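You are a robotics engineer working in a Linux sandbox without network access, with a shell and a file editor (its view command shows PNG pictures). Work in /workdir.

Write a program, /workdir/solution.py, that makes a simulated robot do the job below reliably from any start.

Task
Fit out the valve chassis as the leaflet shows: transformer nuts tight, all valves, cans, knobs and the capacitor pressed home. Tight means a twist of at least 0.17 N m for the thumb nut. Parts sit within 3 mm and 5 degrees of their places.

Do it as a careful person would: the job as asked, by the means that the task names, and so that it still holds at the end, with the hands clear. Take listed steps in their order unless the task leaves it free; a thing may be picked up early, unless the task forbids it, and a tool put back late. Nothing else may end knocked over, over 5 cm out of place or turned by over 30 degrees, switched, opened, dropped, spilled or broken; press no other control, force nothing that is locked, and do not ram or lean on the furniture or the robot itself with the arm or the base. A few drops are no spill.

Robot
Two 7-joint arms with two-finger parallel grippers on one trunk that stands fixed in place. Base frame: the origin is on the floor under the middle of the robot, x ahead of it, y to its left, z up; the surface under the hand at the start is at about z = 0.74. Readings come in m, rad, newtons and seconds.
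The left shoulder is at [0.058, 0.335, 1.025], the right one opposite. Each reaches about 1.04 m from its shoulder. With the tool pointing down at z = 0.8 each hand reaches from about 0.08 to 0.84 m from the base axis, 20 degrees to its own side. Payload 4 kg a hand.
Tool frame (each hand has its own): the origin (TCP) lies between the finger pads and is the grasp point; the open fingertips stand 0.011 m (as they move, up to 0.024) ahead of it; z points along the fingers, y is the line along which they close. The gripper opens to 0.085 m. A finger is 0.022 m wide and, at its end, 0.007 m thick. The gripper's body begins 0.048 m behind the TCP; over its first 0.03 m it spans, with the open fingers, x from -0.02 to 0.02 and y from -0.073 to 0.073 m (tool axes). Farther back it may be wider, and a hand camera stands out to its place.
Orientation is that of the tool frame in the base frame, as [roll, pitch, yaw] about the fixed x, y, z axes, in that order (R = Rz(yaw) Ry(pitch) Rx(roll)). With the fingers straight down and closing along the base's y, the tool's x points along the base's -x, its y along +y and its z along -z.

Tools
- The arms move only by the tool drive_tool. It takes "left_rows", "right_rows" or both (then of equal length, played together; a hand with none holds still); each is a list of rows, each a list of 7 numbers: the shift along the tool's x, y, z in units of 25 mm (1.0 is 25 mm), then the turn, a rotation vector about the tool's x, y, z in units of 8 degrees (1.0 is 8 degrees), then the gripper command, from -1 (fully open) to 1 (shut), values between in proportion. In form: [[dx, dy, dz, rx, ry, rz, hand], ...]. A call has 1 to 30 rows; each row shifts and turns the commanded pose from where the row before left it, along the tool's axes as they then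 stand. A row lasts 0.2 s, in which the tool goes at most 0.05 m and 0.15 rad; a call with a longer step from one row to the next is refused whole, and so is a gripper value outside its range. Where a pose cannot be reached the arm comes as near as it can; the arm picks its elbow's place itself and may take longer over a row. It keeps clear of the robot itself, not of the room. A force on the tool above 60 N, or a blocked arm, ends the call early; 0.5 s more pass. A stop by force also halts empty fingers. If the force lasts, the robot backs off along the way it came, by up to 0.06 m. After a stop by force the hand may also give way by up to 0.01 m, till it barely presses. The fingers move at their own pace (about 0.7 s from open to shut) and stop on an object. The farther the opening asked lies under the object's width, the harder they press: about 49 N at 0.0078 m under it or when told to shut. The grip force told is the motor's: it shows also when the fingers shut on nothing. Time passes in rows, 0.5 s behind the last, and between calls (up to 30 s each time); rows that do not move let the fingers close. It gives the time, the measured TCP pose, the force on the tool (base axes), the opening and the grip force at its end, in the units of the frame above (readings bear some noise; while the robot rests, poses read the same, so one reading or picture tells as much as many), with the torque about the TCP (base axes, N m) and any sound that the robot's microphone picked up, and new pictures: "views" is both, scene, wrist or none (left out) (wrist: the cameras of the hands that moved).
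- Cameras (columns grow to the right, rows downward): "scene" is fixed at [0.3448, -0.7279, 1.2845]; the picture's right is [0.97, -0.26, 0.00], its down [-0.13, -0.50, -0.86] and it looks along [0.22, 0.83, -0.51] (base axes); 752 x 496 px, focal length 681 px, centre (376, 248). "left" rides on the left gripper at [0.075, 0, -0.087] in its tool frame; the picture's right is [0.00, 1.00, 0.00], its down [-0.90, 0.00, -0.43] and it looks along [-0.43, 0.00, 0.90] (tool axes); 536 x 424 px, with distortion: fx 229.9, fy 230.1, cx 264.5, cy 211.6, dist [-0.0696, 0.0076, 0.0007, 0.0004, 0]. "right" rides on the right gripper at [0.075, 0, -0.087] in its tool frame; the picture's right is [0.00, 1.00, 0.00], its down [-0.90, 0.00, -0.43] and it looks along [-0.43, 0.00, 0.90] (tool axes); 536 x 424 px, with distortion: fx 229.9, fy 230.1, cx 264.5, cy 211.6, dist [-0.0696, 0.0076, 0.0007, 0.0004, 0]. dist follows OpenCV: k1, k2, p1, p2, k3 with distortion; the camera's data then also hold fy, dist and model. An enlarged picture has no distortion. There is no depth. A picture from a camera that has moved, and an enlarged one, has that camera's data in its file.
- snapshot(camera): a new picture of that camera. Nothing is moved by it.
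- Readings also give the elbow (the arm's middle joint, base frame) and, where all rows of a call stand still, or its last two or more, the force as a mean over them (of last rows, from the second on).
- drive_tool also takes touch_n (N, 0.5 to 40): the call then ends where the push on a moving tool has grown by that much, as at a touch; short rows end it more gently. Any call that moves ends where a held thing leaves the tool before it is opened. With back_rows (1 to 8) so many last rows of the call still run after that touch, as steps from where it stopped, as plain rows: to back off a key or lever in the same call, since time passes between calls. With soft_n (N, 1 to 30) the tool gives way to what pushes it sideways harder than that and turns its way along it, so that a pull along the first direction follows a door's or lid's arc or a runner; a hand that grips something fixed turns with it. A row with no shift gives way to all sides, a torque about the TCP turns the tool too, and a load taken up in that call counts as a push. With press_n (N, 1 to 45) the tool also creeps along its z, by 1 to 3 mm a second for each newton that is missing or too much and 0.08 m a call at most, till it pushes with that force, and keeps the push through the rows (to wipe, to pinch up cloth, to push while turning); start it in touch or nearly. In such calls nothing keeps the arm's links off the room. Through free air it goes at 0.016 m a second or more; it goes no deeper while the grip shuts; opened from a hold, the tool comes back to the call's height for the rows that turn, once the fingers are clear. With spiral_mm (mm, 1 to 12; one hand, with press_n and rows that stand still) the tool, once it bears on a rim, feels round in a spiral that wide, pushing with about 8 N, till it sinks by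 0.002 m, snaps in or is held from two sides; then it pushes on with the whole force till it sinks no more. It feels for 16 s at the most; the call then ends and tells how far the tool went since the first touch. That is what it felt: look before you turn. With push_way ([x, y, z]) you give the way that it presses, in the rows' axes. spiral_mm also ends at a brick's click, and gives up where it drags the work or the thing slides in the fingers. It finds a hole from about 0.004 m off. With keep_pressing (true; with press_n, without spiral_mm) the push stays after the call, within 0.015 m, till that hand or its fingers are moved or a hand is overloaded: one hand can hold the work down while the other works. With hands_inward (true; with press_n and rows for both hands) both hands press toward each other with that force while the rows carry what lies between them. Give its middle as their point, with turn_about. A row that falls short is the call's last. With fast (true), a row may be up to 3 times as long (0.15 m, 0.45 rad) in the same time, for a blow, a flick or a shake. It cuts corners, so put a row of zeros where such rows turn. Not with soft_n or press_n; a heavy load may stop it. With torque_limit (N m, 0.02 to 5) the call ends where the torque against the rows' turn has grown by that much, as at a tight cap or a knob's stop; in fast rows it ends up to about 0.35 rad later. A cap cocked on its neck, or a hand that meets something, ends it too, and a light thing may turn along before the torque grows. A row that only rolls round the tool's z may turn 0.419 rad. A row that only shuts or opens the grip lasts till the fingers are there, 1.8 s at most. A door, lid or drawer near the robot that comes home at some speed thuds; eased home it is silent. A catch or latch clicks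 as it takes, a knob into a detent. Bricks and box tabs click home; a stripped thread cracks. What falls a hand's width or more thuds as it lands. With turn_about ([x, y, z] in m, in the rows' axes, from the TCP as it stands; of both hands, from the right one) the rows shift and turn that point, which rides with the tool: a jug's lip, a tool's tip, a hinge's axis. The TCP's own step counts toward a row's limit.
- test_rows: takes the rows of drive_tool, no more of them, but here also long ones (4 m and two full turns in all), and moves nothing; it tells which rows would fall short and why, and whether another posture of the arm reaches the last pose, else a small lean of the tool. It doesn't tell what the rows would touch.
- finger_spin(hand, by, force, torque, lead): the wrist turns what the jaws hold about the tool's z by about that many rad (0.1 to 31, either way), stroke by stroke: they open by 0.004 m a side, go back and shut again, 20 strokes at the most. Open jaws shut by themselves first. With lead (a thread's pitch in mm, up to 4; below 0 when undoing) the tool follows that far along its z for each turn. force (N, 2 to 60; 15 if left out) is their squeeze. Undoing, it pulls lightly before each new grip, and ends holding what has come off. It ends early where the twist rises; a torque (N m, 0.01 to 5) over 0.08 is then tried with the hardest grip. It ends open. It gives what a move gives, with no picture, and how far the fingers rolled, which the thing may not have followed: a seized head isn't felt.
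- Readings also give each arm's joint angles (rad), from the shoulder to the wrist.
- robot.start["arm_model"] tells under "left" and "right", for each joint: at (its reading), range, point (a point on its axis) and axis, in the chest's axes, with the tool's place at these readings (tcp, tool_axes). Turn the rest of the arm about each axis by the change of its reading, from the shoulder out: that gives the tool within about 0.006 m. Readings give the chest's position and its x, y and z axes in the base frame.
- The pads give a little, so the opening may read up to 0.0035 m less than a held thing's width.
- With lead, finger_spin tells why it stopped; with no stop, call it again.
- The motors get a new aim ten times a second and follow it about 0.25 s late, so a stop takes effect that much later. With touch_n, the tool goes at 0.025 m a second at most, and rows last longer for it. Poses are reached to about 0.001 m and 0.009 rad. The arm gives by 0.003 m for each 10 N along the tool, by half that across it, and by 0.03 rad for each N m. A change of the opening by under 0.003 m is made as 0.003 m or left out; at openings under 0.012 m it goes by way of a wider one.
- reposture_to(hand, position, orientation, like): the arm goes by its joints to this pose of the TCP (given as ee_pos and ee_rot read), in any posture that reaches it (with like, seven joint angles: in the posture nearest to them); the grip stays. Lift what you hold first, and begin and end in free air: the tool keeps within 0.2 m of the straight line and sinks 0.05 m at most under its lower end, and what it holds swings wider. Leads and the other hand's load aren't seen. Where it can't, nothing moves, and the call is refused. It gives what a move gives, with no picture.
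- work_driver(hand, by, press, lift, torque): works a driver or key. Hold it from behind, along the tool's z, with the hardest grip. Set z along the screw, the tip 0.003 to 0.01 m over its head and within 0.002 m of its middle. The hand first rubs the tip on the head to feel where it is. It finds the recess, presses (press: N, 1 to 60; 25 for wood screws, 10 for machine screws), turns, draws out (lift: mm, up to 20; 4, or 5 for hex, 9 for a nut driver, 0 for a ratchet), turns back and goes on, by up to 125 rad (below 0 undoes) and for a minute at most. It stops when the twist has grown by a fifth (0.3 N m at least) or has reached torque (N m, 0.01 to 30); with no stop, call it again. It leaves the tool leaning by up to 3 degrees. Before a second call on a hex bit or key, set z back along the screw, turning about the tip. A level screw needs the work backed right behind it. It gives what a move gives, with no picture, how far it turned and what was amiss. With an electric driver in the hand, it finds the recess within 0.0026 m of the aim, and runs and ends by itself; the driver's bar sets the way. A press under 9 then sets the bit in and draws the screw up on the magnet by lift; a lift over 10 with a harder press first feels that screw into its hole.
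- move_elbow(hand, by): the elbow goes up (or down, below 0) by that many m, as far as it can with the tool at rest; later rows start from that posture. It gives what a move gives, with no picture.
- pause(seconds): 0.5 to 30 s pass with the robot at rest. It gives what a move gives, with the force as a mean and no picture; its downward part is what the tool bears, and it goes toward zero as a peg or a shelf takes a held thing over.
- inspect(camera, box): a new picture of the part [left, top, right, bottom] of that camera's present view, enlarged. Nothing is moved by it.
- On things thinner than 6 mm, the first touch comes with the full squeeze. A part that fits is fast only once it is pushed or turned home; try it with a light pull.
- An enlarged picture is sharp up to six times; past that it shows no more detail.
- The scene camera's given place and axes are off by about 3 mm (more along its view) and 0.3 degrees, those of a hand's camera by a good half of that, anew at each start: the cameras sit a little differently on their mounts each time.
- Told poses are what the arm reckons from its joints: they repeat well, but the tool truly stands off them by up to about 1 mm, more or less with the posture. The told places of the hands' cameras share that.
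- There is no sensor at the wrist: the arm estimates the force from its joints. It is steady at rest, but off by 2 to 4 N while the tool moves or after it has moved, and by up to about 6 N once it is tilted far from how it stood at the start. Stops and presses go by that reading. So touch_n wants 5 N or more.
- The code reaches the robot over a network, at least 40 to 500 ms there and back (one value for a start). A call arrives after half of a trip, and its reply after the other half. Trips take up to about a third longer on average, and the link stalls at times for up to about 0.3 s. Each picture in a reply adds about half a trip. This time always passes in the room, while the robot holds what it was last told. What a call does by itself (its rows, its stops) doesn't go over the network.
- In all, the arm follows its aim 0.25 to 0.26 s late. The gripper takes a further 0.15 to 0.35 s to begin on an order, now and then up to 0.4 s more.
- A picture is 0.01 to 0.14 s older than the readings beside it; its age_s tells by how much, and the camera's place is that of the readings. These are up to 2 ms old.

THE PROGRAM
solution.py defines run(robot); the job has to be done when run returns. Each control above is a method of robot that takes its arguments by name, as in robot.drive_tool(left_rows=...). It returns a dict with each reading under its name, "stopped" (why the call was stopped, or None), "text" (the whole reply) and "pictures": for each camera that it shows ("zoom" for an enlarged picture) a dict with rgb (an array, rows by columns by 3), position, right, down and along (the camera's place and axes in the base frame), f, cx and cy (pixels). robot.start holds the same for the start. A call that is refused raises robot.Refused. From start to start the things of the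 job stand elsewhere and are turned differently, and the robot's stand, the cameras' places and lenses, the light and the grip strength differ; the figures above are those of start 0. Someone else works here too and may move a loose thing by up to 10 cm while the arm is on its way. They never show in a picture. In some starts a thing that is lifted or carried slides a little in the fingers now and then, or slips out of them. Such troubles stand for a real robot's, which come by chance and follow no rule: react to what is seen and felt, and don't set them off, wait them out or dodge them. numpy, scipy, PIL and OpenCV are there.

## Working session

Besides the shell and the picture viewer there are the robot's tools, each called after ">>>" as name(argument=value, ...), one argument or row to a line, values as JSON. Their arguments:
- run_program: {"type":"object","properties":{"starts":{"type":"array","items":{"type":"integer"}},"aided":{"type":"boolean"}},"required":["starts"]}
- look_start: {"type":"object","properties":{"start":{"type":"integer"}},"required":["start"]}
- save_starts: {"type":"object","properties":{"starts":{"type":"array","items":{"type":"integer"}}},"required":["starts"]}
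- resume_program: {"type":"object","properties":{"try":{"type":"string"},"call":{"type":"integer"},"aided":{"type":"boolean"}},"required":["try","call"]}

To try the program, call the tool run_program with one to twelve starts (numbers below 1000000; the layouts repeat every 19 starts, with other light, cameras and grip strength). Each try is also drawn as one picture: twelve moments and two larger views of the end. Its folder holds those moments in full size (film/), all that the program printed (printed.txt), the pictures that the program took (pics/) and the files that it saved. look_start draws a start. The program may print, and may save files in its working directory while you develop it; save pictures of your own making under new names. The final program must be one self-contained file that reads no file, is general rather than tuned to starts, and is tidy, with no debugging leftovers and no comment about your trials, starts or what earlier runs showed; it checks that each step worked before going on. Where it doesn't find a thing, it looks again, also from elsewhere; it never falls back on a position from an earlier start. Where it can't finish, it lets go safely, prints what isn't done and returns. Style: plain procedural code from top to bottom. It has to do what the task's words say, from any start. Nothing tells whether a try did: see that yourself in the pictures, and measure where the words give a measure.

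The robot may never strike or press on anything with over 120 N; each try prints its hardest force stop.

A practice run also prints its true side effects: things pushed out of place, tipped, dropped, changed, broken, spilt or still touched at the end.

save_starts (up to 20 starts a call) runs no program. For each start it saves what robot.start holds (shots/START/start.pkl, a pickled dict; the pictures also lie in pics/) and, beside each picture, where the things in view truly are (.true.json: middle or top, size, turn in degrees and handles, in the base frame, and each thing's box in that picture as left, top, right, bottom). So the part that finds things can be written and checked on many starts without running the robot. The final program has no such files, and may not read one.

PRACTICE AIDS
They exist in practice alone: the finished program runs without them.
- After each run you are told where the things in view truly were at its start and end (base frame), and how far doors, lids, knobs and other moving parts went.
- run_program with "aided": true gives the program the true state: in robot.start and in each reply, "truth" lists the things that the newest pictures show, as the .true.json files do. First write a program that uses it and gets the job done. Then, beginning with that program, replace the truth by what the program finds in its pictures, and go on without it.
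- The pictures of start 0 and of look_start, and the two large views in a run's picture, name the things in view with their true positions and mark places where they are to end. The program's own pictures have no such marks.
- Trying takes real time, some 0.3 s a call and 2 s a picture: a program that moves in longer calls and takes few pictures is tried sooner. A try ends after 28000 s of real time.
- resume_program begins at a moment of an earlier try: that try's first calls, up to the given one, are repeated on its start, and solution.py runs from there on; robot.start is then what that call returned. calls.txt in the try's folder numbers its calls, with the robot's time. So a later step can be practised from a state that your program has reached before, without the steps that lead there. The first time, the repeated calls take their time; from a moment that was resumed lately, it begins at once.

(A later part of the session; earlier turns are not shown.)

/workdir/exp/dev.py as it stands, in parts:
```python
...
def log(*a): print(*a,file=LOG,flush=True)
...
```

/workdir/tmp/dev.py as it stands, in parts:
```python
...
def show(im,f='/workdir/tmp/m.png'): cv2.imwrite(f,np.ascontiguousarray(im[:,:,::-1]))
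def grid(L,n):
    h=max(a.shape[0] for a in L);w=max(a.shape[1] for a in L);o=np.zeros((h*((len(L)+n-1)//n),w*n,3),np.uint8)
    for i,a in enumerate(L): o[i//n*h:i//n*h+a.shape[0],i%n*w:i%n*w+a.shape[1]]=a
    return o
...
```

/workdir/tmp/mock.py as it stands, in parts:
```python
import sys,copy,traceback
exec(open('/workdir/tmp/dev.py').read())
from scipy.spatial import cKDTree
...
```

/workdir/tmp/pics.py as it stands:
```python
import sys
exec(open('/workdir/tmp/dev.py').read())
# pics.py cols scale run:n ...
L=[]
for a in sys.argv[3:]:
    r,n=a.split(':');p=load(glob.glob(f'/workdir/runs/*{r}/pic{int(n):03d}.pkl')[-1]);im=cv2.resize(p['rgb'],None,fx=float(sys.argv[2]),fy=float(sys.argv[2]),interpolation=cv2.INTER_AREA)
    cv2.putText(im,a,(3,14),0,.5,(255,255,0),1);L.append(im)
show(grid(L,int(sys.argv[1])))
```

>>> run_program(
  starts=[60,61,63,73],
)

```text
start 60: the program ran to its end; ended at 1293 s after 458 calls; force stops 0; side effects: none; picture: runs/020_start60/film.png
truly, at the start (base frame, m): valve chassis middle [0.647, -0.003, 0.785], turned -106.0 degrees; mains transformer middle [0.694, 0.471, 0.758], turned 85.0 degrees; small valve middle [0.789, -0.361, 0.749], turned 99.0 degrees; small valve middle [0.482, 0.009, 0.749], turned -173.0 degrees; small valve middle [0.72, -0.434, 0.749], turned 142.0 degrees; tall valve middle [0.506, -0.183, 0.751], turned -16.0 degrees; tall valve middle [0.75, -0.474, 0.751], turned -149.0 degrees; tall valve middle [0.75, -0.326, 0.751], turned -118.0 degrees; large valve middle [0.814, -0.461, 0.755], turned -124.0 degrees; copper coil can middle [0.715, 0.395, 0.753], turned 64.0 degrees; copper coil can middle [0.392, 0.246, 0.753], turned 61.0 degrees; smoothing capacitor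 middle [0.609, 0.183, 0.756], turned -66.0 degrees; screening can middle [0.447, -0.332, 0.753], turned -64.0 degrees; screening can middle [0.75, -0.225, 0.753], turned 78.0 degrees; screening can middle [0.527, -0.504, 0.753], turned -41.0 degrees; control knob middle [0.478, 0.264, 0.749], turned 0.0 degrees
truly, at the end (base frame, m): valve chassis middle [0.647, -0.003, 0.785], turned -106.0 degrees; mains transformer middle [0.701, 0.094, 0.804], turned 75.0 degrees; small valve middle [0.613, -0.118, 0.813], turned 127.0 degrees; small valve middle [0.634, -0.041, 0.813], turned 142.0 degrees; small valve middle [0.655, 0.036, 0.813], turned -145.0 degrees; tall valve middle [0.691, -0.036, 0.824], turned 154.0 degrees; tall valve middle [0.664, -0.131, 0.824], turned -128.0 degrees; tall valve middle [0.677, -0.083, 0.824], turned -142.0 degrees; large valve middle [0.706, 0.021, 0.832], turned -98.0 degrees; copper coil can middle [0.624, -0.08, 0.816], turned 99.0 degrees; copper coil can middle [0.645, -0.002, 0.816], turned -158.0 degrees; smoothing capacitor middle [0.622, 0.116, 0.82], turned 40.0 degrees; screening can middle [0.634, -0.041, 0.816], turned -121.0 degrees; screening can middle [0.613, -0.118, 0.816], turned -128.0 degrees; screening can middle [0.656, 0.036, 0.816], turned -121.0 degrees; control knob middle [0.587, -0.007, 0.799], turned -50.0 degrees
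Setback: the jaws did not close on a coil can.

start 61: the program ran to its end; ended at 1347 s after 467 calls; force stops 0; side effects: none; picture: runs/020_start61/film.png
truly, at the start (base frame, m): valve chassis middle [0.432, 0.127, 0.785], turned -144.0 degrees; mains transformer middle [0.748, 0.517, 0.758], turned -109.0 degrees; small valve middle [0.727, 0.031, 0.749], turned 84.0 degrees; small valve middle [0.506, -0.24, 0.749], turned 171.0 degrees; small valve middle [0.756, -0.163, 0.749], turned 78.0 degrees; tall valve middle [0.68, -0.164, 0.751], turned -163.0 degrees; tall valve middle [0.699, -0.292, 0.751], turned 64.0 degrees; tall valve middle [0.765, -0.248, 0.751], turned 64.0 degrees; large valve middle [0.457, -0.141, 0.755], turned -2.0 degrees; copper coil can middle [0.733, 0.267, 0.753], turned 149.0 degrees; copper coil can middle [0.724, 0.358, 0.753], turned -118.0 degrees; smoothing capacitor middle [0.72, 0.149, 0.755], turned 12.0 degrees; screening can middle [0.669, -0.405, 0.753], turned 119.0 degrees; screening can middle [0.65, -0.007, 0.753], turned -135.0 degrees; screening can middle [0.753, -0.037, 0.753], turned 78.0 degrees; control knob middle [0.636, 0.538, 0.749], turned -100.0 degrees
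truly, at the end (base frame, m): valve chassis middle [0.432, 0.127, 0.785], turned -144.0 degrees; mains transformer middle [0.536, 0.169, 0.804], turned 36.0 degrees; small valve middle [0.463, 0.152, 0.813], turned -159.0 degrees; small valve middle [0.399, 0.105, 0.813], turned -93.0 degrees; tall valve middle [0.366, 0.014, 0.824], turned -76.0 degrees; tall valve middle [0.446, 0.073, 0.824], turned -76.0 degrees; tall valve middle [0.406, 0.044, 0.824], turned -63.0 degrees; large valve middle [0.493, 0.107, 0.832], turned 164.0 degrees; copper coil can middle [0.367, 0.081, 0.816], turned 97.0 degrees; copper coil can middle [0.431, 0.128, 0.816], turned 157.0 degrees; smoothing capacitor middle [0.487, 0.233, 0.82], turned 141.0 degrees; screening can middle [0.399, 0.105, 0.816], turned -128.0 degrees; screening can middle [0.464, 0.152, 0.816], turned -113.0 degrees; screening can middle [0.334, 0.058, 0.816], turned 160.0 degrees; control knob middle [0.318, 0.114, 0.799], turned -104.0 degrees; control knob middle [0.383, 0.161, 0.799], turned 48.0 degrees
Setback: something is in the way of the fingers.

start 63: the program ran to its end; ended at 1206 s after 412 calls; force stops 0; side effects: none; picture: runs/020_start63/film.png
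truly, at the start (base frame, m): valve chassis middle [0.519, 0.024, 0.785], turned -3.0 degrees; mains transformer middle [0.846, 0.338, 0.758], turned 90.0 degrees; small valve middle [0.659, -0.169, 0.749], turned 101.0 degrees; small valve middle [0.477, -0.116, 0.749], turned -175.0 degrees; small valve middle [0.495, -0.217, 0.749], turned -42.0 degrees; tall valve middle [0.593, -0.461, 0.751], turned 32.0 degrees; tall valve middle [0.699, -0.427, 0.751], turned -139.0 degrees; tall valve middle [0.495, -0.27, 0.751], turned 145.0 degrees; large valve middle [0.769, -0.176, 0.755], turned 27.0 degrees; copper coil can middle [0.514, 0.315, 0.753], turned 88.0 degrees; copper coil can middle [0.485, 0.185, 0.753], turned 57.0 degrees; smoothing capacitor middle [0.371, 0.236, 0.755], turned -135.0 degrees; screening can middle [0.831, -0.334, 0.753], turned -48.0 degrees; screening can middle [0.717, -0.306, 0.753], turned 161.0 degrees; screening can middle [0.738, -0.08, 0.753], turned 157.0 degrees; control knob middle [0.769, 0.009, 0.749], turned -29.0 degrees
truly, at the end (base frame, m): valve chassis middle [0.519, 0.023, 0.785], turned -3.0 degrees; mains transformer middle [0.413, 0.055, 0.804], turned 177.0 degrees; small valve middle [0.479, 0.024, 0.813], turned -130.0 degrees; small valve middle [0.558, 0.019, 0.813], turned 170.0 degrees; small valve middle [0.638, 0.015, 0.813], turned -115.0 degrees; tall valve middle [0.541, 0.074, 0.824], turned -100.0 degrees; tall valve middle [0.591, 0.072, 0.824], turned -101.0 degrees; tall valve middle [0.641, 0.069, 0.824], turned -74.0 degrees; large valve middle [0.483, 0.077, 0.832], turned -89.0 degrees; copper coil can middle [0.598, 0.017, 0.816], turned 56.0 degrees; copper coil can middle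 [0.519, 0.021, 0.816], turned 116.0 degrees; smoothing capacitor middle [0.408, -0.025, 0.82], turned 106.0 degrees; screening can middle [0.638, 0.015, 0.816], turned -125.0 degrees; screening can middle [0.479, 0.024, 0.816], turned -153.0 degrees; screening can middle [0.558, 0.019, 0.816], turned -168.0 degrees; control knob middle [0.615, -0.039, 0.799], turned -92.0 degrees
Setback: the capacitor is no longer where it was.

start 73: the program ran to its end; ended at 1538 s after 577 calls; force stops 0; side effects: none; picture: runs/020_start73/film.png
truly, at the start (base frame, m): valve chassis middle [0.478, 0.227, 0.785], turned 18.0 degrees; mains transformer middle [0.756, 0.637, 0.758], turned -86.0 degrees; small valve middle [0.739, 0.077, 0.749], turned 93.0 degrees; small valve middle [0.762, -0.24, 0.749], turned -153.0 degrees; small valve middle [0.721, -0.224, 0.749], turned 129.0 degrees; tall valve middle [0.503, -0.075, 0.751], turned 171.0 degrees; tall valve middle [0.767, -0.105, 0.751], turned -125.0 degrees; tall valve middle [0.696, 0.031, 0.751], turned 111.0 degrees; large valve middle [0.516, -0.274, 0.755], turned -134.0 degrees; copper coil can middle [0.677, 0.523, 0.753], turned -28.0 degrees; copper coil can middle [0.416, 0.577, 0.753], turned -128.0 degrees; smoothing capacitor middle [0.38, 0.453, 0.755], turned -32.0 degrees; screening can middle [0.792, -0.003, 0.753], turned -24.0 degrees; screening can middle [0.697, 0.146, 0.753], turned -60.0 degrees; screening can middle [0.71, -0.12, 0.753], turned 27.0 degrees; control knob middle [0.444, 0.381, 0.749], turned 173.0 degrees
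truly, at the end (base frame, m): valve chassis middle [0.478, 0.227, 0.785], turned 18.0 degrees; mains transformer middle [0.367, 0.22, 0.804], turned 18.0 degrees; small valve middle [0.44, 0.213, 0.813], turned 178.0 degrees; small valve middle [0.517, 0.237, 0.813], turned -80.0 degrees; small valve middle [0.592, 0.262, 0.813], turned -95.0 degrees; tall valve middle [0.481, 0.283, 0.824], turned -91.0 degrees; tall valve middle [0.576, 0.313, 0.824], turned -65.0 degrees; tall valve middle [0.528, 0.298, 0.824], turned 134.0 degrees; large valve middle [0.425, 0.265, 0.832], turned -80.0 degrees; copper coil can middle [0.478, 0.225, 0.816], turned 115.0 degrees; copper coil can middle [0.555, 0.25, 0.816], turned 137.0 degrees; smoothing capacitor middle [0.392, 0.143, 0.82], turned 137.0 degrees; screening can middle [0.593, 0.262, 0.816], turned -117.0 degrees; screening can middle [0.517, 0.237, 0.816], turned 104.0 degrees; screening can middle [0.44, 0.213, 0.816], turned -132.0 degrees; control knob middle [0.59, 0.203, 0.799], turned 121.0 degrees
Setback: the screening can does not go over its valve.
Setback: the coil can does not find its socket.
```

```bash
cd /workdir; ls runs/020_start60 | grep -v pkl; cat tmp/sum.sh; bash tmp/sum.sh 020 | cut -c1-200; ls runs/020_start60/film; cat > tmp/ends.py <<'E'
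import sys
exec(open('/workdir/tmp/dev.py').read())
L=[]
for d in sorted(glob.glob(f'/workdir/runs/{sys.argv[1]}_*')):
    im=cv2.imread(sorted(glob.glob(d+'/film/*.png'))[-1])[:,:,::-1];print(d,im.shape,sorted(glob.glob(d+'/film/*.png'))[-1][-14:])
    im=np.ascontiguousarray(im);cv2.putText(im,d.split('_')[-1],(3,14),0,.5,(255,255,0),1);L.append(im)
show(grid(L,2))
E
python3 tmp/ends.py 020
```

```text
calls.txt
film
film.png
log.txt
pics
printed.txt
solution.py
# sum.sh RUNPREFIX: compact summary of harness logs
for d in /workdir/runs/$1_*; do echo "== $(basename $d)"; awk '/^=== STEP/{step=$3; if(n>1||hard)printf "[%s presses %d%s] ",last,n,hard?" HARD":""; n=0;hard=0;last=$3" "$4} /press>push/{n++} /press_harder/{hard=1} /^[0-9]+ [0-9]/{c=$1;t=$2} /TROUBLE/{printf "\n  step %s call %s t %s: %s\n",last,c,t,$0} /^END/{print "\n  "$0" sim "t} /Traceback|Error/{print}' $d/log.txt | grep -v '^$'; done
== 020_start60
[13 screening presses 2 HARD] 
  step 15 coil call 369 t 1141.8: !!! TROUBLE the jaws did not close on a coil can
  END real 4266 sim 1292.7
== 020_start61
[3 capacitor presses 5] 
  step 4 large call 135 t 639.1: !!! TROUBLE something is in the way of the fingers
[4 large presses 3] 
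  END real 4464 sim 1346.5
== 020_start63
  step 3 capacitor call 87 t 525.7: !!! TROUBLE the capacitor is no longer where it was
  END real 3928 sim 1206.3
== 020_start73
[6 tall presses 3] [8 small presses 3] 
  step 12 screening call 326 t 1074.2: !!! TROUBLE the screening can does not go over its valve
  step 14 coil call 479 t 1345.3: !!! TROUBLE the coil can does not find its socket
[14 coil presses 14] 
  END real 5473 sim 1537.8
00_0s.png
01_18s.png
02_56s.png
03_98s.png
04_130s.png
05_310s.png
06_523s.png
07_615s.png
08_762s.png
09_891s.png
10_1106s.png
11_1293s.png
/workdir/runs/020_start60 (400, 640, 3) m/11_1293s.png
/workdir/runs/020_start61 (400, 640, 3) m/11_1347s.png
/workdir/runs/020_start63 (400, 640, 3) m/11_1206s.png
/workdir/runs/020_start73 (400, 640, 3) m/11_1538s.png
```

View /workdir/runs/020_start60/film.png

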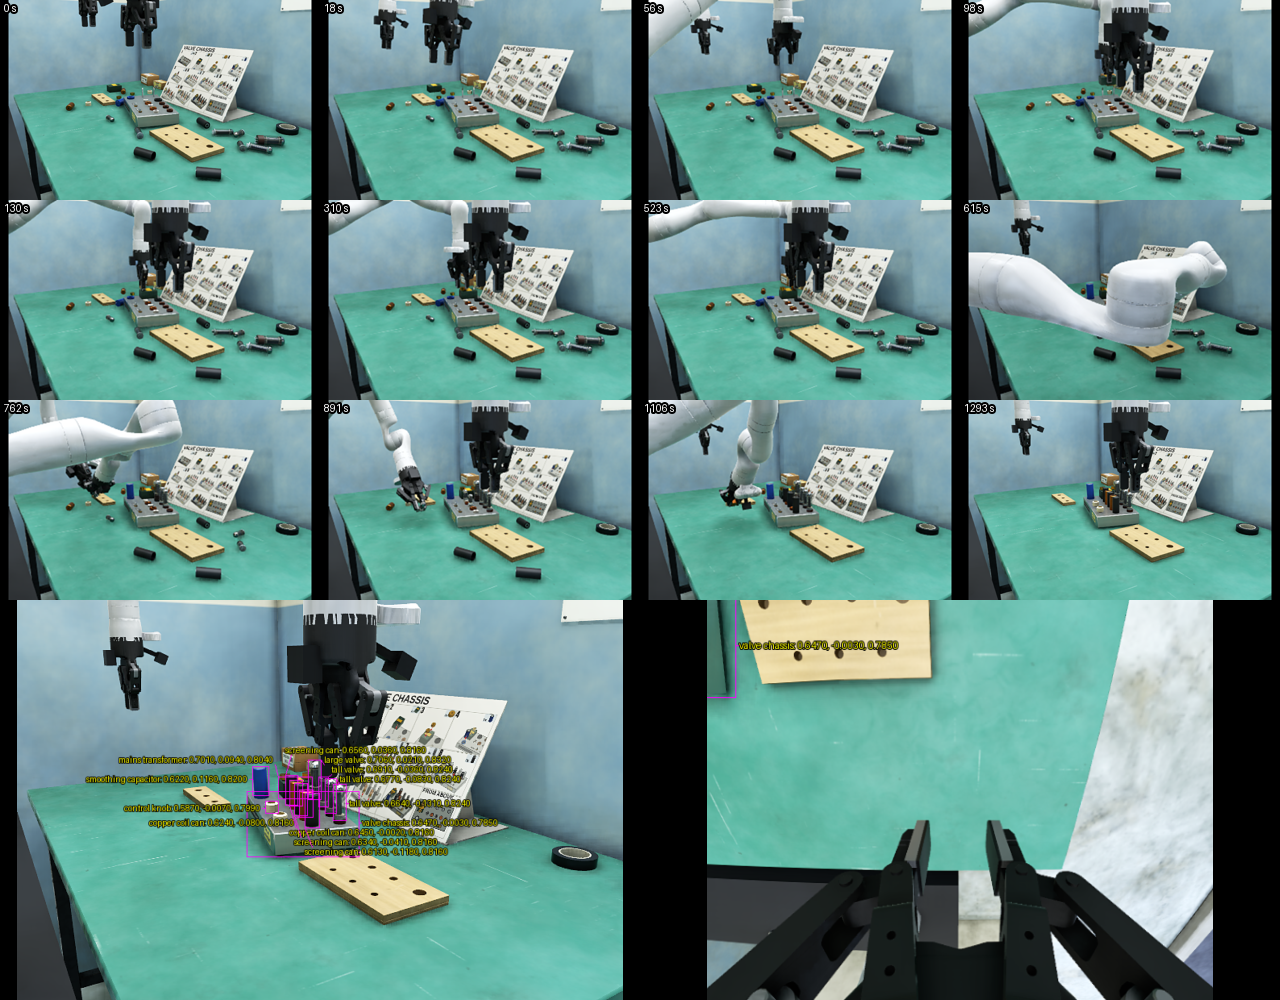

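```bash
cd /workdir; c(){ sed -E 's/\{.stop.*//; s/ drive / /' | cut -c1-175; }; grep -B11 "TROUBLE" runs/020_start60/log.txt | c; awk '/TROUBLE/{f=1} f' runs/020_start60/log.txt | grep "   coil"; echo; grep -B9 "TROUBLE" runs/020_start61/log.txt | c;  awk '/TROUBLE/{f=1} f' runs/020_start61/log.txt | grep -E "large valve \[" | c; echo; grep -B4 "TROUBLE" runs/020_start63/log.txt | c; awk '/TROUBLE/{f=1} f' runs/020_start63/log.txt | grep "   capa"
```

```text
362 pick>look_at_end>look_closely>look PIC left
  after  coil can [0.7111 0.3933 0.753 ] ax[0.44 0.9  0.  ] fit 0.88
363 1133.0 pick>travel 4  L [0.7192 0.4104 0.8316] F[-1.3, -1.3, 0.0] w0.04 g0.1  
  before coil can [0.7139 0.3991 0.753 ] ax[-0.44 -0.9  -0.  ] fit 0.88
364 pick>look_closely>look PIC left
  after  coil can [0.7139 0.3971 0.753 ] ax[-0.43 -0.9  -0.  ] fit 0.88
365 1135.0 pick 1  L [0.7193 0.4098 0.8021] F[-0.7, -0.9, -1.5] w0.04 g0.1  
366 1137.2 pick>feel_toward 8 {'touch_n': 10} L [0.7188 0.4093 0.7656] F[-0.2, -1.0, -0.7] w0.04 g0.1  
367 1139.4 pick>close_on>set_grip 1  L [0.719  0.4091 0.766 ] F[0.3, -1.4, -0.3] w0.0 g45.9  
368 1140.8 pick>close_on>let_go>set_grip 1  L [0.719  0.4091 0.766 ] F[0.3, -1.4, -0.3] w0.0361 g0.2  
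369 1141.8 pick>close_on 2  L [0.7184 0.4093 0.816 ] F[-0.1, -1.1, -2.2] w0.0361 g0.0  
!!! TROUBLE the jaws did not close on a coil can
   coil can [0.8026 0.4192 0.753 ] ax[0.94 0.33 0.  ] fit 0.86

128 617.7 pick 1  L [ 0.4567 -0.1531  0.8019] F[-1.3, 0.6, -0.2] w0.0449 g0.0  
129 620.1 pick>feel_toward 8 {'touch_n': 10} L [ 0.4569 -0.1523  0.7664] F[0.1, -0.5, -0.2] w0.0449 g0.1  
130 623.0 pick>close_on>set_grip 1  L [ 0.4562 -0.1535  0.7664] F[-0.3, 1.2, -0.2] w0.03 g53.5  
  picked left cost 1.0 way 0.0 aside False hold large valve [0.012  0.     0.0097] ax[ 1.  0. -0.] fit -1.00 recv large valve [-0.      0.      0.0267] ax[ 0.  0. -1.] fit -1.
131 625.0 lift 6 {'touch_n': 9} L [ 0.4563 -0.1532  0.7916] F[-2.1, 0.4, -0.8] w0.03 g53.6  
132 631.1 hand_over>travel 24  L [ 0.49   -0.0839  0.8193] F[-2.2, 0.3, -1.1] w0.03 g53.1  
133 634.2 hand_over>travel 8  R [ 0.4889 -0.1665  0.8852] F[-1.9, 1.0, 0.0] w0.0464 g0.0  
134 637.4 hand_over>feel_toward 14 {'touch_n': 10} R [ 0.4892 -0.1376  0.8554] F[-2.1, 0.5, 1.3] w0.0464 g0.2 STOP ommanded pose now lies on the row's line, as far along as th
135 639.1 hand_over>feel_toward 1  R [ 0.4898 -0.1649  0.8851] F[-3.0, 2.3, -1.4] w0.0464 g0.0  
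!!! TROUBLE something is in the way of the fingers
   large valve [ 0.4308 -0.1161  0.7555] ax[-0.08 -1.    0.  ] fit 0.83
  before large valve [ 0.4308 -0.1161  0.7555] ax[-0.08 -1.    0.  ] fit 0.83
  after  large valve [ 0.4298 -0.1175  0.7555] ax[-0.08 -1.    0.  ] fit 0.83
  picked left cost 1.0 way 0.0 aside False hold large valve [ 0.012  -0.      0.0097] ax[ 1.  0. -0.] fit -1.00 recv large valve [-0.      0.      0.0267] ax[ 0.  0. -1.] fit 

  after  capacitor [0.3722 0.235  0.7555] ax[0.72 0.7  0.  ] fit 0.89
87 525.7 pick>travel 8  R [0.3661 0.2286 0.8315] F[0.3, -0.1, 0.2] w0.0453 g0.1  
  before capacitor [0.3722 0.235  0.7555] ax[0.72 0.7  0.  ] fit 0.89
88 pick>look_closely>look PIC right
!!! TROUBLE the capacitor is no longer where it was
   capacitor [0.4423 0.2003 0.7555] ax[0.28 0.96 0.  ] fit 0.89
```

```bash
cd /workdir; c(){ sed -E 's/\{.stop.*//; s/ drive / /' | cut -c1-175; }; awk '/=== STEP 12/{f=1} /=== STEP 15/{f=0} f' runs/020_start73/log.txt | grep -E "STEP|look_at_end.*PIC|before|after|picked|TROUB|put_aside d|^   (coil|screen)" | c;  awk '/=== STEP 14/{f=1} /TROUBLE the coil/{f=0} f' runs/020_start73/log.txt | grep -E "home \[|press>push" | c | head -5
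```

```text
=== STEP 12 screening can call 307 real 3428
  before screening can [0.6962 0.1474 0.753 ] ax[-0.48  0.88  0.  ] fit 0.78
309 pick>look_at_end>look_closely>look PIC left
  after  screening can [0.6963 0.1466 0.753 ] ax[-0.49  0.87  0.  ] fit 0.78
  before screening can [0.6963 0.1466 0.753 ] ax[-0.49  0.87  0.  ] fit 0.78
  after  screening can [0.6964 0.1464 0.753 ] ax[-0.48  0.88  0.  ] fit 0.78
  picked left cost 4.4 way 0.0 aside False hold screening can [-0.0115  0.      0.0125] ax[-1.  0. -0.] fit -1.00 recv screening can [-0.004  0.     0.03 ] ax[ 0.28  0.   -0.9
!!! TROUBLE the screening can does not go over its valve
329 1080.7 free_hands>put_aside 9 {'touch_n': 7} R [0.6074 0.087  0.7999] F[0.4, 0.9, -3.5] w0.0253 g49.0 STOP ommanded pose now lies on the row's line, as far along as the to
   coil can [0.4166 0.5779 0.753 ] ax[0.63 0.78 0.  ] fit 0.85
   coil can [0.6777 0.5242 0.753 ] ax[-0.89  0.45  0.  ] fit 0.87
   screening can [0.6109 0.0923 0.7695] ax[0. 0. 1.] fit 0.87
   screening can [ 0.7925 -0.0025  0.753 ] ax[-0.91  0.41  0.  ] fit 0.71
=== STEP 12 screening can call 358 real 3690
  before screening can [0.6109 0.0923 0.7695] ax[0. 0. 1.] fit 0.87
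  after  screening can [0.611  0.0919 0.7695] ax[0. 0. 1.] fit 0.87
  picked left cost 0.1 way 0.0 aside False hold screening can [0.     0.     0.0285] ax[ 0.  0. -1.] fit -1.00 recv None
=== STEP 13 screening can call 372 real 3818
  before screening can [ 0.7925 -0.0025  0.753 ] ax[ 0.91 -0.41 -0.  ] fit 0.71
374 pick>look_at_end>look_closely>look PIC right
  after  screening can [ 0.7941 -0.004   0.753 ] ax[ 0.91 -0.42 -0.  ] fit 0.71
  before screening can [ 0.7941 -0.004   0.753 ] ax[-0.91  0.42  0.  ] fit 0.71
  after  screening can [ 0.7925 -0.0028  0.753 ] ax[-0.91  0.41  0.  ] fit 0.71
  picked right cost 13.9 way 1.8 aside True hold screening can [-0.0081  0.      0.0106] ax[-0.71  0.   -0.71] fit -1.00 recv None
382 1173.4 put_aside 9 {'touch_n': 7} R [ 0.6993 -0.2984  0.7667] F[2.0, 2.9, -2.5] w0.025 g48.4 STOP ommanded pose now lies on the row's line, as far along as the tool got 
  before screening can [ 0.7   -0.3    0.753] ax[ 0.36 -0.93  0.  ] fit -1.00
386 pick>look_at_end>look_closely>look PIC right
  after  screening can [ 0.6999 -0.3016  0.753 ] ax[ 0.35 -0.94  0.  ] fit -1.00
  before screening can [ 0.6999 -0.3016  0.753 ] ax[-0.35  0.94 -0.  ] fit -1.00
  after  screening can [ 0.699  -0.3006  0.753 ] ax[-0.37  0.93 -0.  ] fit -1.00
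  picked right cost 1.2 way 0.0 aside False hold screening can [-0.0115  0.      0.0125] ax[-1.  0.  0.] fit -1.00 recv screening can [-0.      0.      0.0275] ax[ 0.  0. -1.]
=== STEP 14 coil can call 405 real 4070
  before coil can [0.6777 0.5242 0.753 ] ax[-0.89  0.45  0.  ] fit 0.87
407 pick>look_at_end>look_closely>look PIC left
  after  coil can [0.6778 0.5234 0.753 ] ax[-0.88  0.47  0.  ] fit 0.87
  before coil can [0.6778 0.5234 0.753 ] ax[-0.88  0.47  0.  ] fit 0.87
  after  coil can [0.6776 0.5237 0.753 ] ax[-0.89  0.45  0.  ] fit 0.87
  picked left cost 4.9 way 0.0 aside False hold coil can [-0.013   0.      0.0125] ax[-1. -0. -0.] fit -1.00 recv coil can [-0.0025  0.      0.0339] ax[ 0.14  0.   -0.99] fit 
!!! TROUBLE the coil can does not find its socket
482 1352.2 free_hands>put_aside 9 {'touch_n': 7} R [0.5784 0.0878 0.8011] F[-0.3, 2.8, -2.4] w0.0259 g48.5 STOP ommanded pose now lies on the row's line, as far along as the t
   coil can [0.4162 0.5776 0.753 ] ax[0.61 0.79 0.  ] fit 0.88
   coil can [0.5836 0.0944 0.768 ] ax[0. 0. 1.] fit 0.70
=== STEP 14 coil can call 511 real 4875
  before coil can [0.5836 0.0944 0.768 ] ax[0. 0. 1.] fit 0.70
  after  coil can [0.5838 0.094  0.768 ] ax[0. 0. 1.] fit 0.70
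  picked left cost 2.0 way 1.6 aside False hold coil can [ 0.0065 -0.      0.035 ] ax[-0.26  0.   -0.97] fit -1.00 recv None
  home [0.4769 0.2243 0.8502] chassis [0.4783 0.2285 0.74  ] 17.68
426 1267.3 press_home>press>push 5 {'press_n': 31.878} R [0.4752 0.2216 0.8508] F[0.5, 2.4, 22.4] w0.0259 g48.7  
430 1273.2 press_home>press>push 5 {'press_n': 32.274} R [0.4761 0.2232 0.8565] F[-1.0, -1.2, 27.2] w0.0259 g49.2  
434 1279.0 press_home>press>push 5 {'press_n': 32.01} R [0.4746 0.2206 0.8503] F[1.8, 2.4, 23.3] w0.0259 g48.8  
438 1285.0 press_home>press>push 5 {'press_n': 32.208} R [0.4756 0.2215 0.8557] F[-0.7, -0.1, 26.6] w0.0259 g48.5  
```

```bash
cd /workdir; c(){ sed -E 's/\{.stop.*//; s/ drive / /; s/STOP.*//' | cut -c1-175; }; grep "^134 " runs/020_start61/log.txt | cut -c170-500;  awk '/=== STEP 14/{f=1} /=== STEP 15/{f=0} f' runs/020_start73/log.txt | grep -E "home \[|press>push|lower drive . ..touch" | c | sed -E 's/press_home>//; s/\{.*\} //' ; python3 tmp/pics.py 2 0.9 020_start73:309 020_start73:374  020_start73:386 020_start73:407
```

```text
 along as the tool got {'stopped in row 12 (right hand)': "the force on the tool changed by as much as was asked; the commanded pose now lies on the row's line, as far along as the tool got"}
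  home [0.4769 0.2243 0.8502] chassis [0.4783 0.2285 0.74  ] 17.68
425 1265.5 lower 7 R [0.477  0.2237 0.8551] F[2.5, 3.4, -4.0] w0.0259 g48.3 
426 1267.3 press>push 5 R [0.4752 0.2216 0.8508] F[0.5, 2.4, 22.4] w0.0259 g48.7  
429 1271.4 lower 7 R [0.4769 0.225  0.8567] F[0.7, 1.6, -0.9] w0.0259 g48.9 
430 1273.2 press>push 5 R [0.4761 0.2232 0.8565] F[-1.0, -1.2, 27.2] w0.0259 g49.2  
433 1277.3 lower 7 R [0.4762 0.2223 0.854 ] F[0.2, 1.7, -2.5] w0.0259 g48.5 
434 1279.0 press>push 5 R [0.4746 0.2206 0.8503] F[1.8, 2.4, 23.3] w0.0259 g48.8  
437 1283.2 lower 7 R [0.4774 0.2237 0.8564] F[1.9, 2.6, -3.0] w0.0259 g48.8 
438 1285.0 press>push 5 R [0.4756 0.2215 0.8557] F[-0.7, -0.1, 26.6] w0.0259 g48.5  
441 1289.0 lower 7 R [0.4749 0.2248 0.8562] F[0.4, 3.1, 0.2] w0.0259 g49.1 
442 1290.8 press>push 5 R [0.4741 0.2228 0.8559] F[0.5, 1.8, 28.0] w0.0259 g49.1  
445 1294.9 lower 7 R [0.4767 0.2224 0.8556] F[0.5, 3.5, -2.9] w0.0259 g48.9 
446 1296.7 press>push 5 R [0.4748 0.2209 0.8552] F[-3.5, 0.5, 27.8] w0.0259 g48.8  
449 1300.8 lower 7 R [0.4763 0.2263 0.8558] F[0.2, 1.8, -3.9] w0.0259 g48.5 
450 1302.5 press>push 5 R [0.476  0.2245 0.8551] F[-0.5, -0.7, 26.5] w0.0259 g49.2  
453 1306.7 lower 7 R [0.4764 0.2237 0.8552] F[0.6, 1.3, -1.9] w0.0259 g49.0 
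454 1308.5 press>push 5 R [0.4752 0.2222 0.8549] F[-0.7, -1.3, 26.9] w0.0259 g48.9  
457 1312.6 lower 7 R [0.4784 0.2264 0.8555] F[1.8, 2.0, -1.7] w0.0259 g48.7 
458 1314.4 press>push 5 R [0.4779 0.2247 0.8552] F[-0.2, 1.5, 26.1] w0.0259 g48.7  
461 1318.4 lower 7 R [0.4749 0.2228 0.855 ] F[0.4, 1.9, -2.3] w0.0259 g48.2 
462 1320.2 press>push 5 R [0.474  0.2213 0.8546] F[0.6, -0.6, 26.1] w0.0259 g48.9  
465 1324.5 lower 7 R [0.4787 0.225  0.8551] F[0.8, 1.7, -1.2] w0.0259 g48.6 
466 1326.2 press>push 5 R [0.4772 0.2233 0.8547] F[-0.1, 0.5, 26.1] w0.0259 g48.3  
469 1330.3 lower 7 R [0.4752 0.2249 0.8553] F[1.4, 2.4, -2.6] w0.0259 g49.2 
470 1332.1 press>push 5 R [0.4742 0.2233 0.8546] F[1.5, -0.9, 26.4] w0.0259 g48.3  
473 1336.4 lower 7 R [0.4769 0.2225 0.8543] F[0.8, 1.8, -1.8] w0.0259 g48.7 
474 1338.2 press>push 5 R [0.4751 0.2214 0.8537] F[-1.8, 0.6, 26.6] w0.0259 g48.8  
477 1342.3 lower 7 R [0.4766 0.2271 0.8548] F[-0.2, 2.6, -2.5] w0.0259 g49.2 
478 1344.1 press>push 5 R [0.476  0.2247 0.8545] F[1.0, 1.1, 25.7] w0.0259 g49.4  
  home [0.4802 0.2257 0.8507] chassis [0.4775 0.2281 0.74  ] 17.49
522 1427.0 lower 7 L [0.4806 0.2251 0.852 ] F[0.0, -2.1, 2.2] w0.0256 g48.3 
523 1428.7 press>push 5 L [0.4802 0.225  0.8501] F[3.4, -1.7, 31.7] w0.0256 g49.2  {'heard': 'snap'}
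```

View /workdir/tmp/m.png

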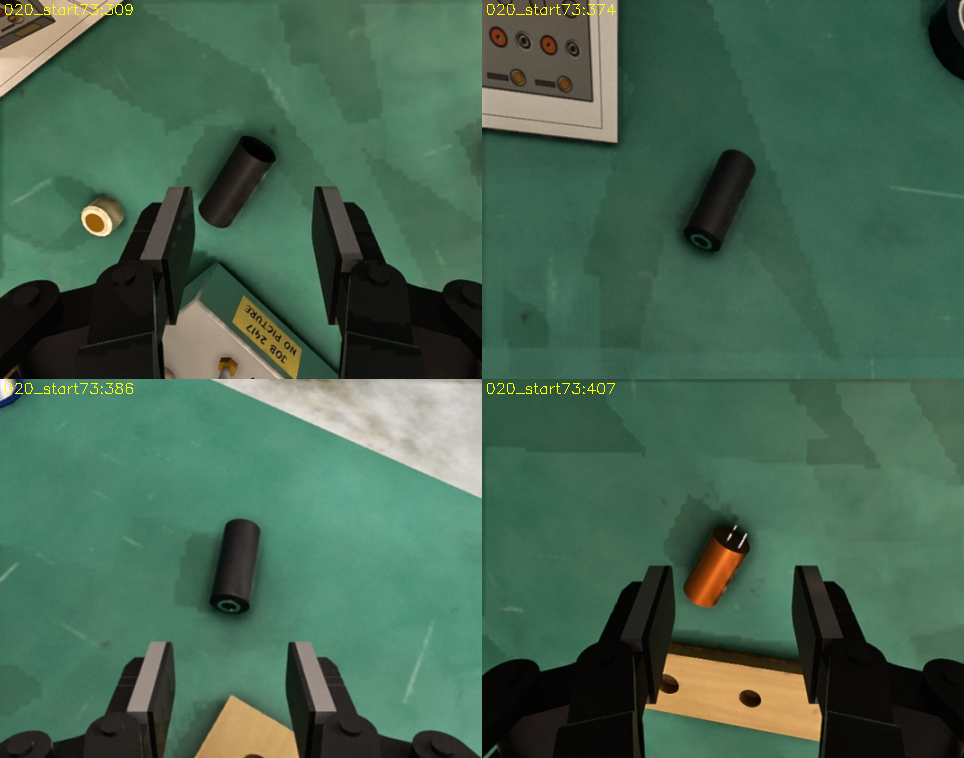

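```bash
cd /workdir; cat > tmp/t2.py <<'E'
import re,glob,numpy as np
SH={'L':np.array([.058,.335]),'R':np.array([.058,-.335])}
g=lambda s:(re.search(r'([LR]) \[',s)[1],np.array(re.search(r'[LR] \[(.*?)\]',s)[1].split(),float),np.array(eval(re.search(r'F(\[.*?\])',s)[1])))
R=[]
for f in sorted(glob.glob('/workdir/runs/017*/log.txt')+glob.glob('/workdir/runs/02*/log.txt')):
    L=open(f).read().split('\n');kind='';k=0
    for i,l in enumerate(L):
        if l.startswith('=== STEP'): kind=l.split()[3]
        if l.startswith('  picked'):
            ax=np.array(re.findall(r'ax\[(.*?)\]',l)[-1].split(),float)
        if l.startswith('  home'): home=np.array(re.search(r'\[(.*?)\]',l)[1].split(),float);k=0
        if 'press_home>press>push' in l and 'lower' in L[i-1]:
            (h,a,fa),(h,b,fb)=g(L[i-1]),g(l);r=a[:2]-SH[h];n=np.linalg.norm(r);r/=n;d=(b-a)*1000;k+=1
            R.append((n,f.split('/')[-2][-2:],kind[:5],h,k,round(ax[0],2),round(d[:2]@r,1),round(np.cross(r,d[:2]),1),round((a[2]-home[2])*1000,1),round((b[2]-home[2])*1000,1),round(fb[2]),round(fb[:2]@r,1),'snap' in l))
R.sort()
print('reach start kind hand try lean | radial tang | touch end | Fz Fr snap')
for r in R:
    if not r[-1] and not(r[1]=='73' and r[4]>3): print(round(r[0],2),*r[1:])
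S=[r for r in R if r[-1]]
for lo in np.arange(.25,.8,.05):
    s=np.array([r[5:12] for r in S if lo<=r[0]<lo+.05],float)
    if len(s): print(round(lo,2),len(s),'radial',s[:,1].mean().round(1),s[:,1].std().round(1),'touch',s[:,3].mean().round(1),s[:,3].max(),'end',s[:,4].min(),s[:,4].max(),'Fz',s[:,5].mean().round(),'Fr',s[:,6].mean().round(1))
E
python3 tmp/t2.py 2>/dev/null; c(){ sed -E 's/\{.stop.*//; s/ drive / /; s/STOP.*//' | cut -c1-175; }; grep -B6 "does not go over" runs/020_start73/log.txt | c; awk '/=== STEP 13/{f=1} /=== STEP 14/{f=0} f' runs/020_start60/log.txt | tail -13 | c
```

```text
322 1069.7 approach>travel 10  R [0.5131 0.2342 0.952 ] F[1.1, 2.5, -2.2] w0.0253 g47.9  
323 approach>look PIC right
324 1071.1 approach 1  R [0.5157 0.2348 0.9516] F[1.5, 2.7, -2.7] w0.0253 g49.4  
  home [0.5149 0.2347 0.8458] chassis [0.4786 0.2289 0.74  ] 17.8
325 1072.1 press_home>lower 1  R [0.5148 0.2359 0.9157] F[0.5, 1.2, -2.0] w0.0253 g49.3  
326 1074.2 press_home>lower 17 {'touch_n': 6} R [0.515  0.2349 0.8928] F[0.7, 2.9, -3.0] w0.0253 g48.5 
!!! TROUBLE the screening can does not go over its valve
327 approach>look PIC left
328 1047.3 approach 1  L [ 0.6103 -0.1159  0.9505] F[1.1, -0.3, -0.3] w0.0253 g59.7  
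  home [ 0.6105 -0.1163  0.8447] chassis [ 0.6455 -0.0024  0.74  ] -105.35
329 1048.8 press_home>lower 1  L [ 0.6111 -0.1166  0.9118] F[0.6, -0.3, -1.4] w0.0253 g60.0  
330 1052.7 press_home>lower 16 {'touch_n': 6} L [ 0.6113 -0.1167  0.8449] F[0.9, -2.0, -0.1] w0.0253 g59.1 
331 1054.3 press_home>press>push 5 {'press_n': 39.006} L [ 0.6097 -0.1152  0.8441] F[2.9, -2.1, 29.8] w0.0253 g59.6  
332 1056.5 press_home>press_harder>let_go>set_grip 1  L [ 0.6095 -0.1154  0.845 ] F[1.3, -1.0, 0.1] w0.0336 g0.0  
333 1058.4 press_home>press_harder>withdraw 3  L [ 0.6092 -0.1161  0.8696] F[0.6, -0.7, -1.7] w0.0336 g0.1  
334 1059.8 press_home>press_harder>set_grip 1  L [ 0.6094 -0.1159  0.8706] F[1.0, -0.8, 0.9] w0.0 g49.8  
335 1060.7 press_home>press_harder>lower 1  L [ 0.6168 -0.1215  0.8835] F[0.6, -1.0, -0.7] w0.0 g48.0 
336 1062.3 press_home>press_harder>lower 5 {'touch_n': 6} L [ 0.617  -0.1224  0.8705] F[0.9, -1.3, 0.4] w0.0 g50.0 
337 1066.4 press_home>press_harder>press>push 15 {'press_n': 45} L [ 0.6153 -0.1206  0.8699] F[-0.2, -0.3, 1.7] w0.0 g49.7 
338 1068.0 withdraw 5  L [ 0.6154 -0.1195  0.9486] F[2.1, -0.8, -2.4] w0.0 g48.0  
```

```bash
cd /workdir; grep -E "^(330|331|337) " runs/020_start60/log.txt | cut -c100-520; sed -i 's/round(np.cross(r,d\[:2\]),1)/round(r[0]*d[1]-r[1]*d[0],1)/' tmp/t2.py; python3 tmp/t2.py 2>&1 | tail -60
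```

```text
w0.0253 g59.1 STOP ommanded pose now lies on the row's line, as far along as the tool got {'stopped in row 16 (left hand)': "the force on the tool changed by as much as was asked; the commanded pose now lies on the row's line, as far along as the tool got"}
1, 29.8] w0.0253 g59.6  
F[-0.2, -0.3, 1.7] w0.0 g49.7 STOP hand): the arm was blocked; the commanded pose is now the measured one {'heard': 'snap', 'stops so far': 1, 'stopped in row 15 (left hand)': 'the arm was blocked; the commanded pose is now the measured one'}
reach start kind hand try lean | radial tang | touch end | Fz Fr snap
0.62 61 large R 1 0.0 -2.1 -0.5 5.8 5.7 32 0.1 False
0.62 61 large R 2 0.0 -2.8 0.5 6.1 5.7 31 -2.4 False
0.64 56 tall R 1 0.0 -1.0 0.3 6.8 6.8 34 -1.2 False
0.67 73 small R 1 0.0 -2.5 -0.5 6.6 6.5 29 5.7 False
0.67 73 small R 2 0.0 -1.9 -0.2 6.4 6.4 29 0.6 False
0.7 73 coil R 3 0.14 -2.3 0.3 3.8 0.1 23 3.0 False
0.7 73 coil R 1 0.14 -2.8 0.2 4.9 0.6 22 2.2 False
0.7 73 coil R 2 0.14 -1.9 -0.4 6.5 6.3 27 -1.6 False
0.71 61 capac R 3 0.14 -2.5 0.3 3.3 0.1 25 1.1 False
0.71 61 capac R 1 0.14 -2.1 0.1 3.5 0.2 26 0.5 False
0.71 61 capac R 4 0.14 -2.0 0.6 4.0 3.7 30 -3.0 False
0.71 61 capac R 2 0.14 -2.4 -0.1 4.1 3.8 31 -1.8 False
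0.71 60 scree L 1 0.14 -2.2 0.2 0.2 -0.6 30 3.6 False
0.78 73 tall R 1 0.41 -2.6 -0.5 7.3 6.8 23 3.8 False
0.79 73 tall R 2 0.41 -2.8 0.1 7.1 6.5 22 2.1 False
0.3 1 radial -0.1 0.0 touch 7.2 7.2 end -0.3 -0.3 Fz 35.0 Fr 6.2
0.35 2 radial -0.3 0.1 touch 3.5 6.5 end -0.7 0.0 Fz 34.0 Fr 1.9
0.4 8 radial -0.3 0.5 touch 4.1 6.9 end -2.1 0.6 Fz 34.0 Fr 1.7
0.45 11 radial -1.0 0.5 touch 4.7 9.3 end -4.5 2.3 Fz 34.0 Fr 1.2
0.5 12 radial -0.8 0.6 touch 4.5 6.6 end -3.1 0.6 Fz 31.0 Fr 2.5
0.55 11 radial -1.0 0.6 touch 3.7 6.6 end -3.7 0.4 Fz 30.0 Fr 3.2
0.6 18 radial -1.0 0.6 touch 4.2 8.6 end -4.4 0.4 Fz 28.0 Fr 4.3
0.65 15 radial -1.0 0.3 touch 3.2 7.1 end -3.3 -0.2 Fz 27.0 Fr 5.1
0.7 7 radial -1.3 0.4 touch 2.9 4.9 end -3.7 -0.6 Fz 24.0 Fr 5.1
0.75 3 radial -1.9 0.4 touch 4.3 6.8 end -3.6 0.1 Fz 20.0 Fr 5.5
```

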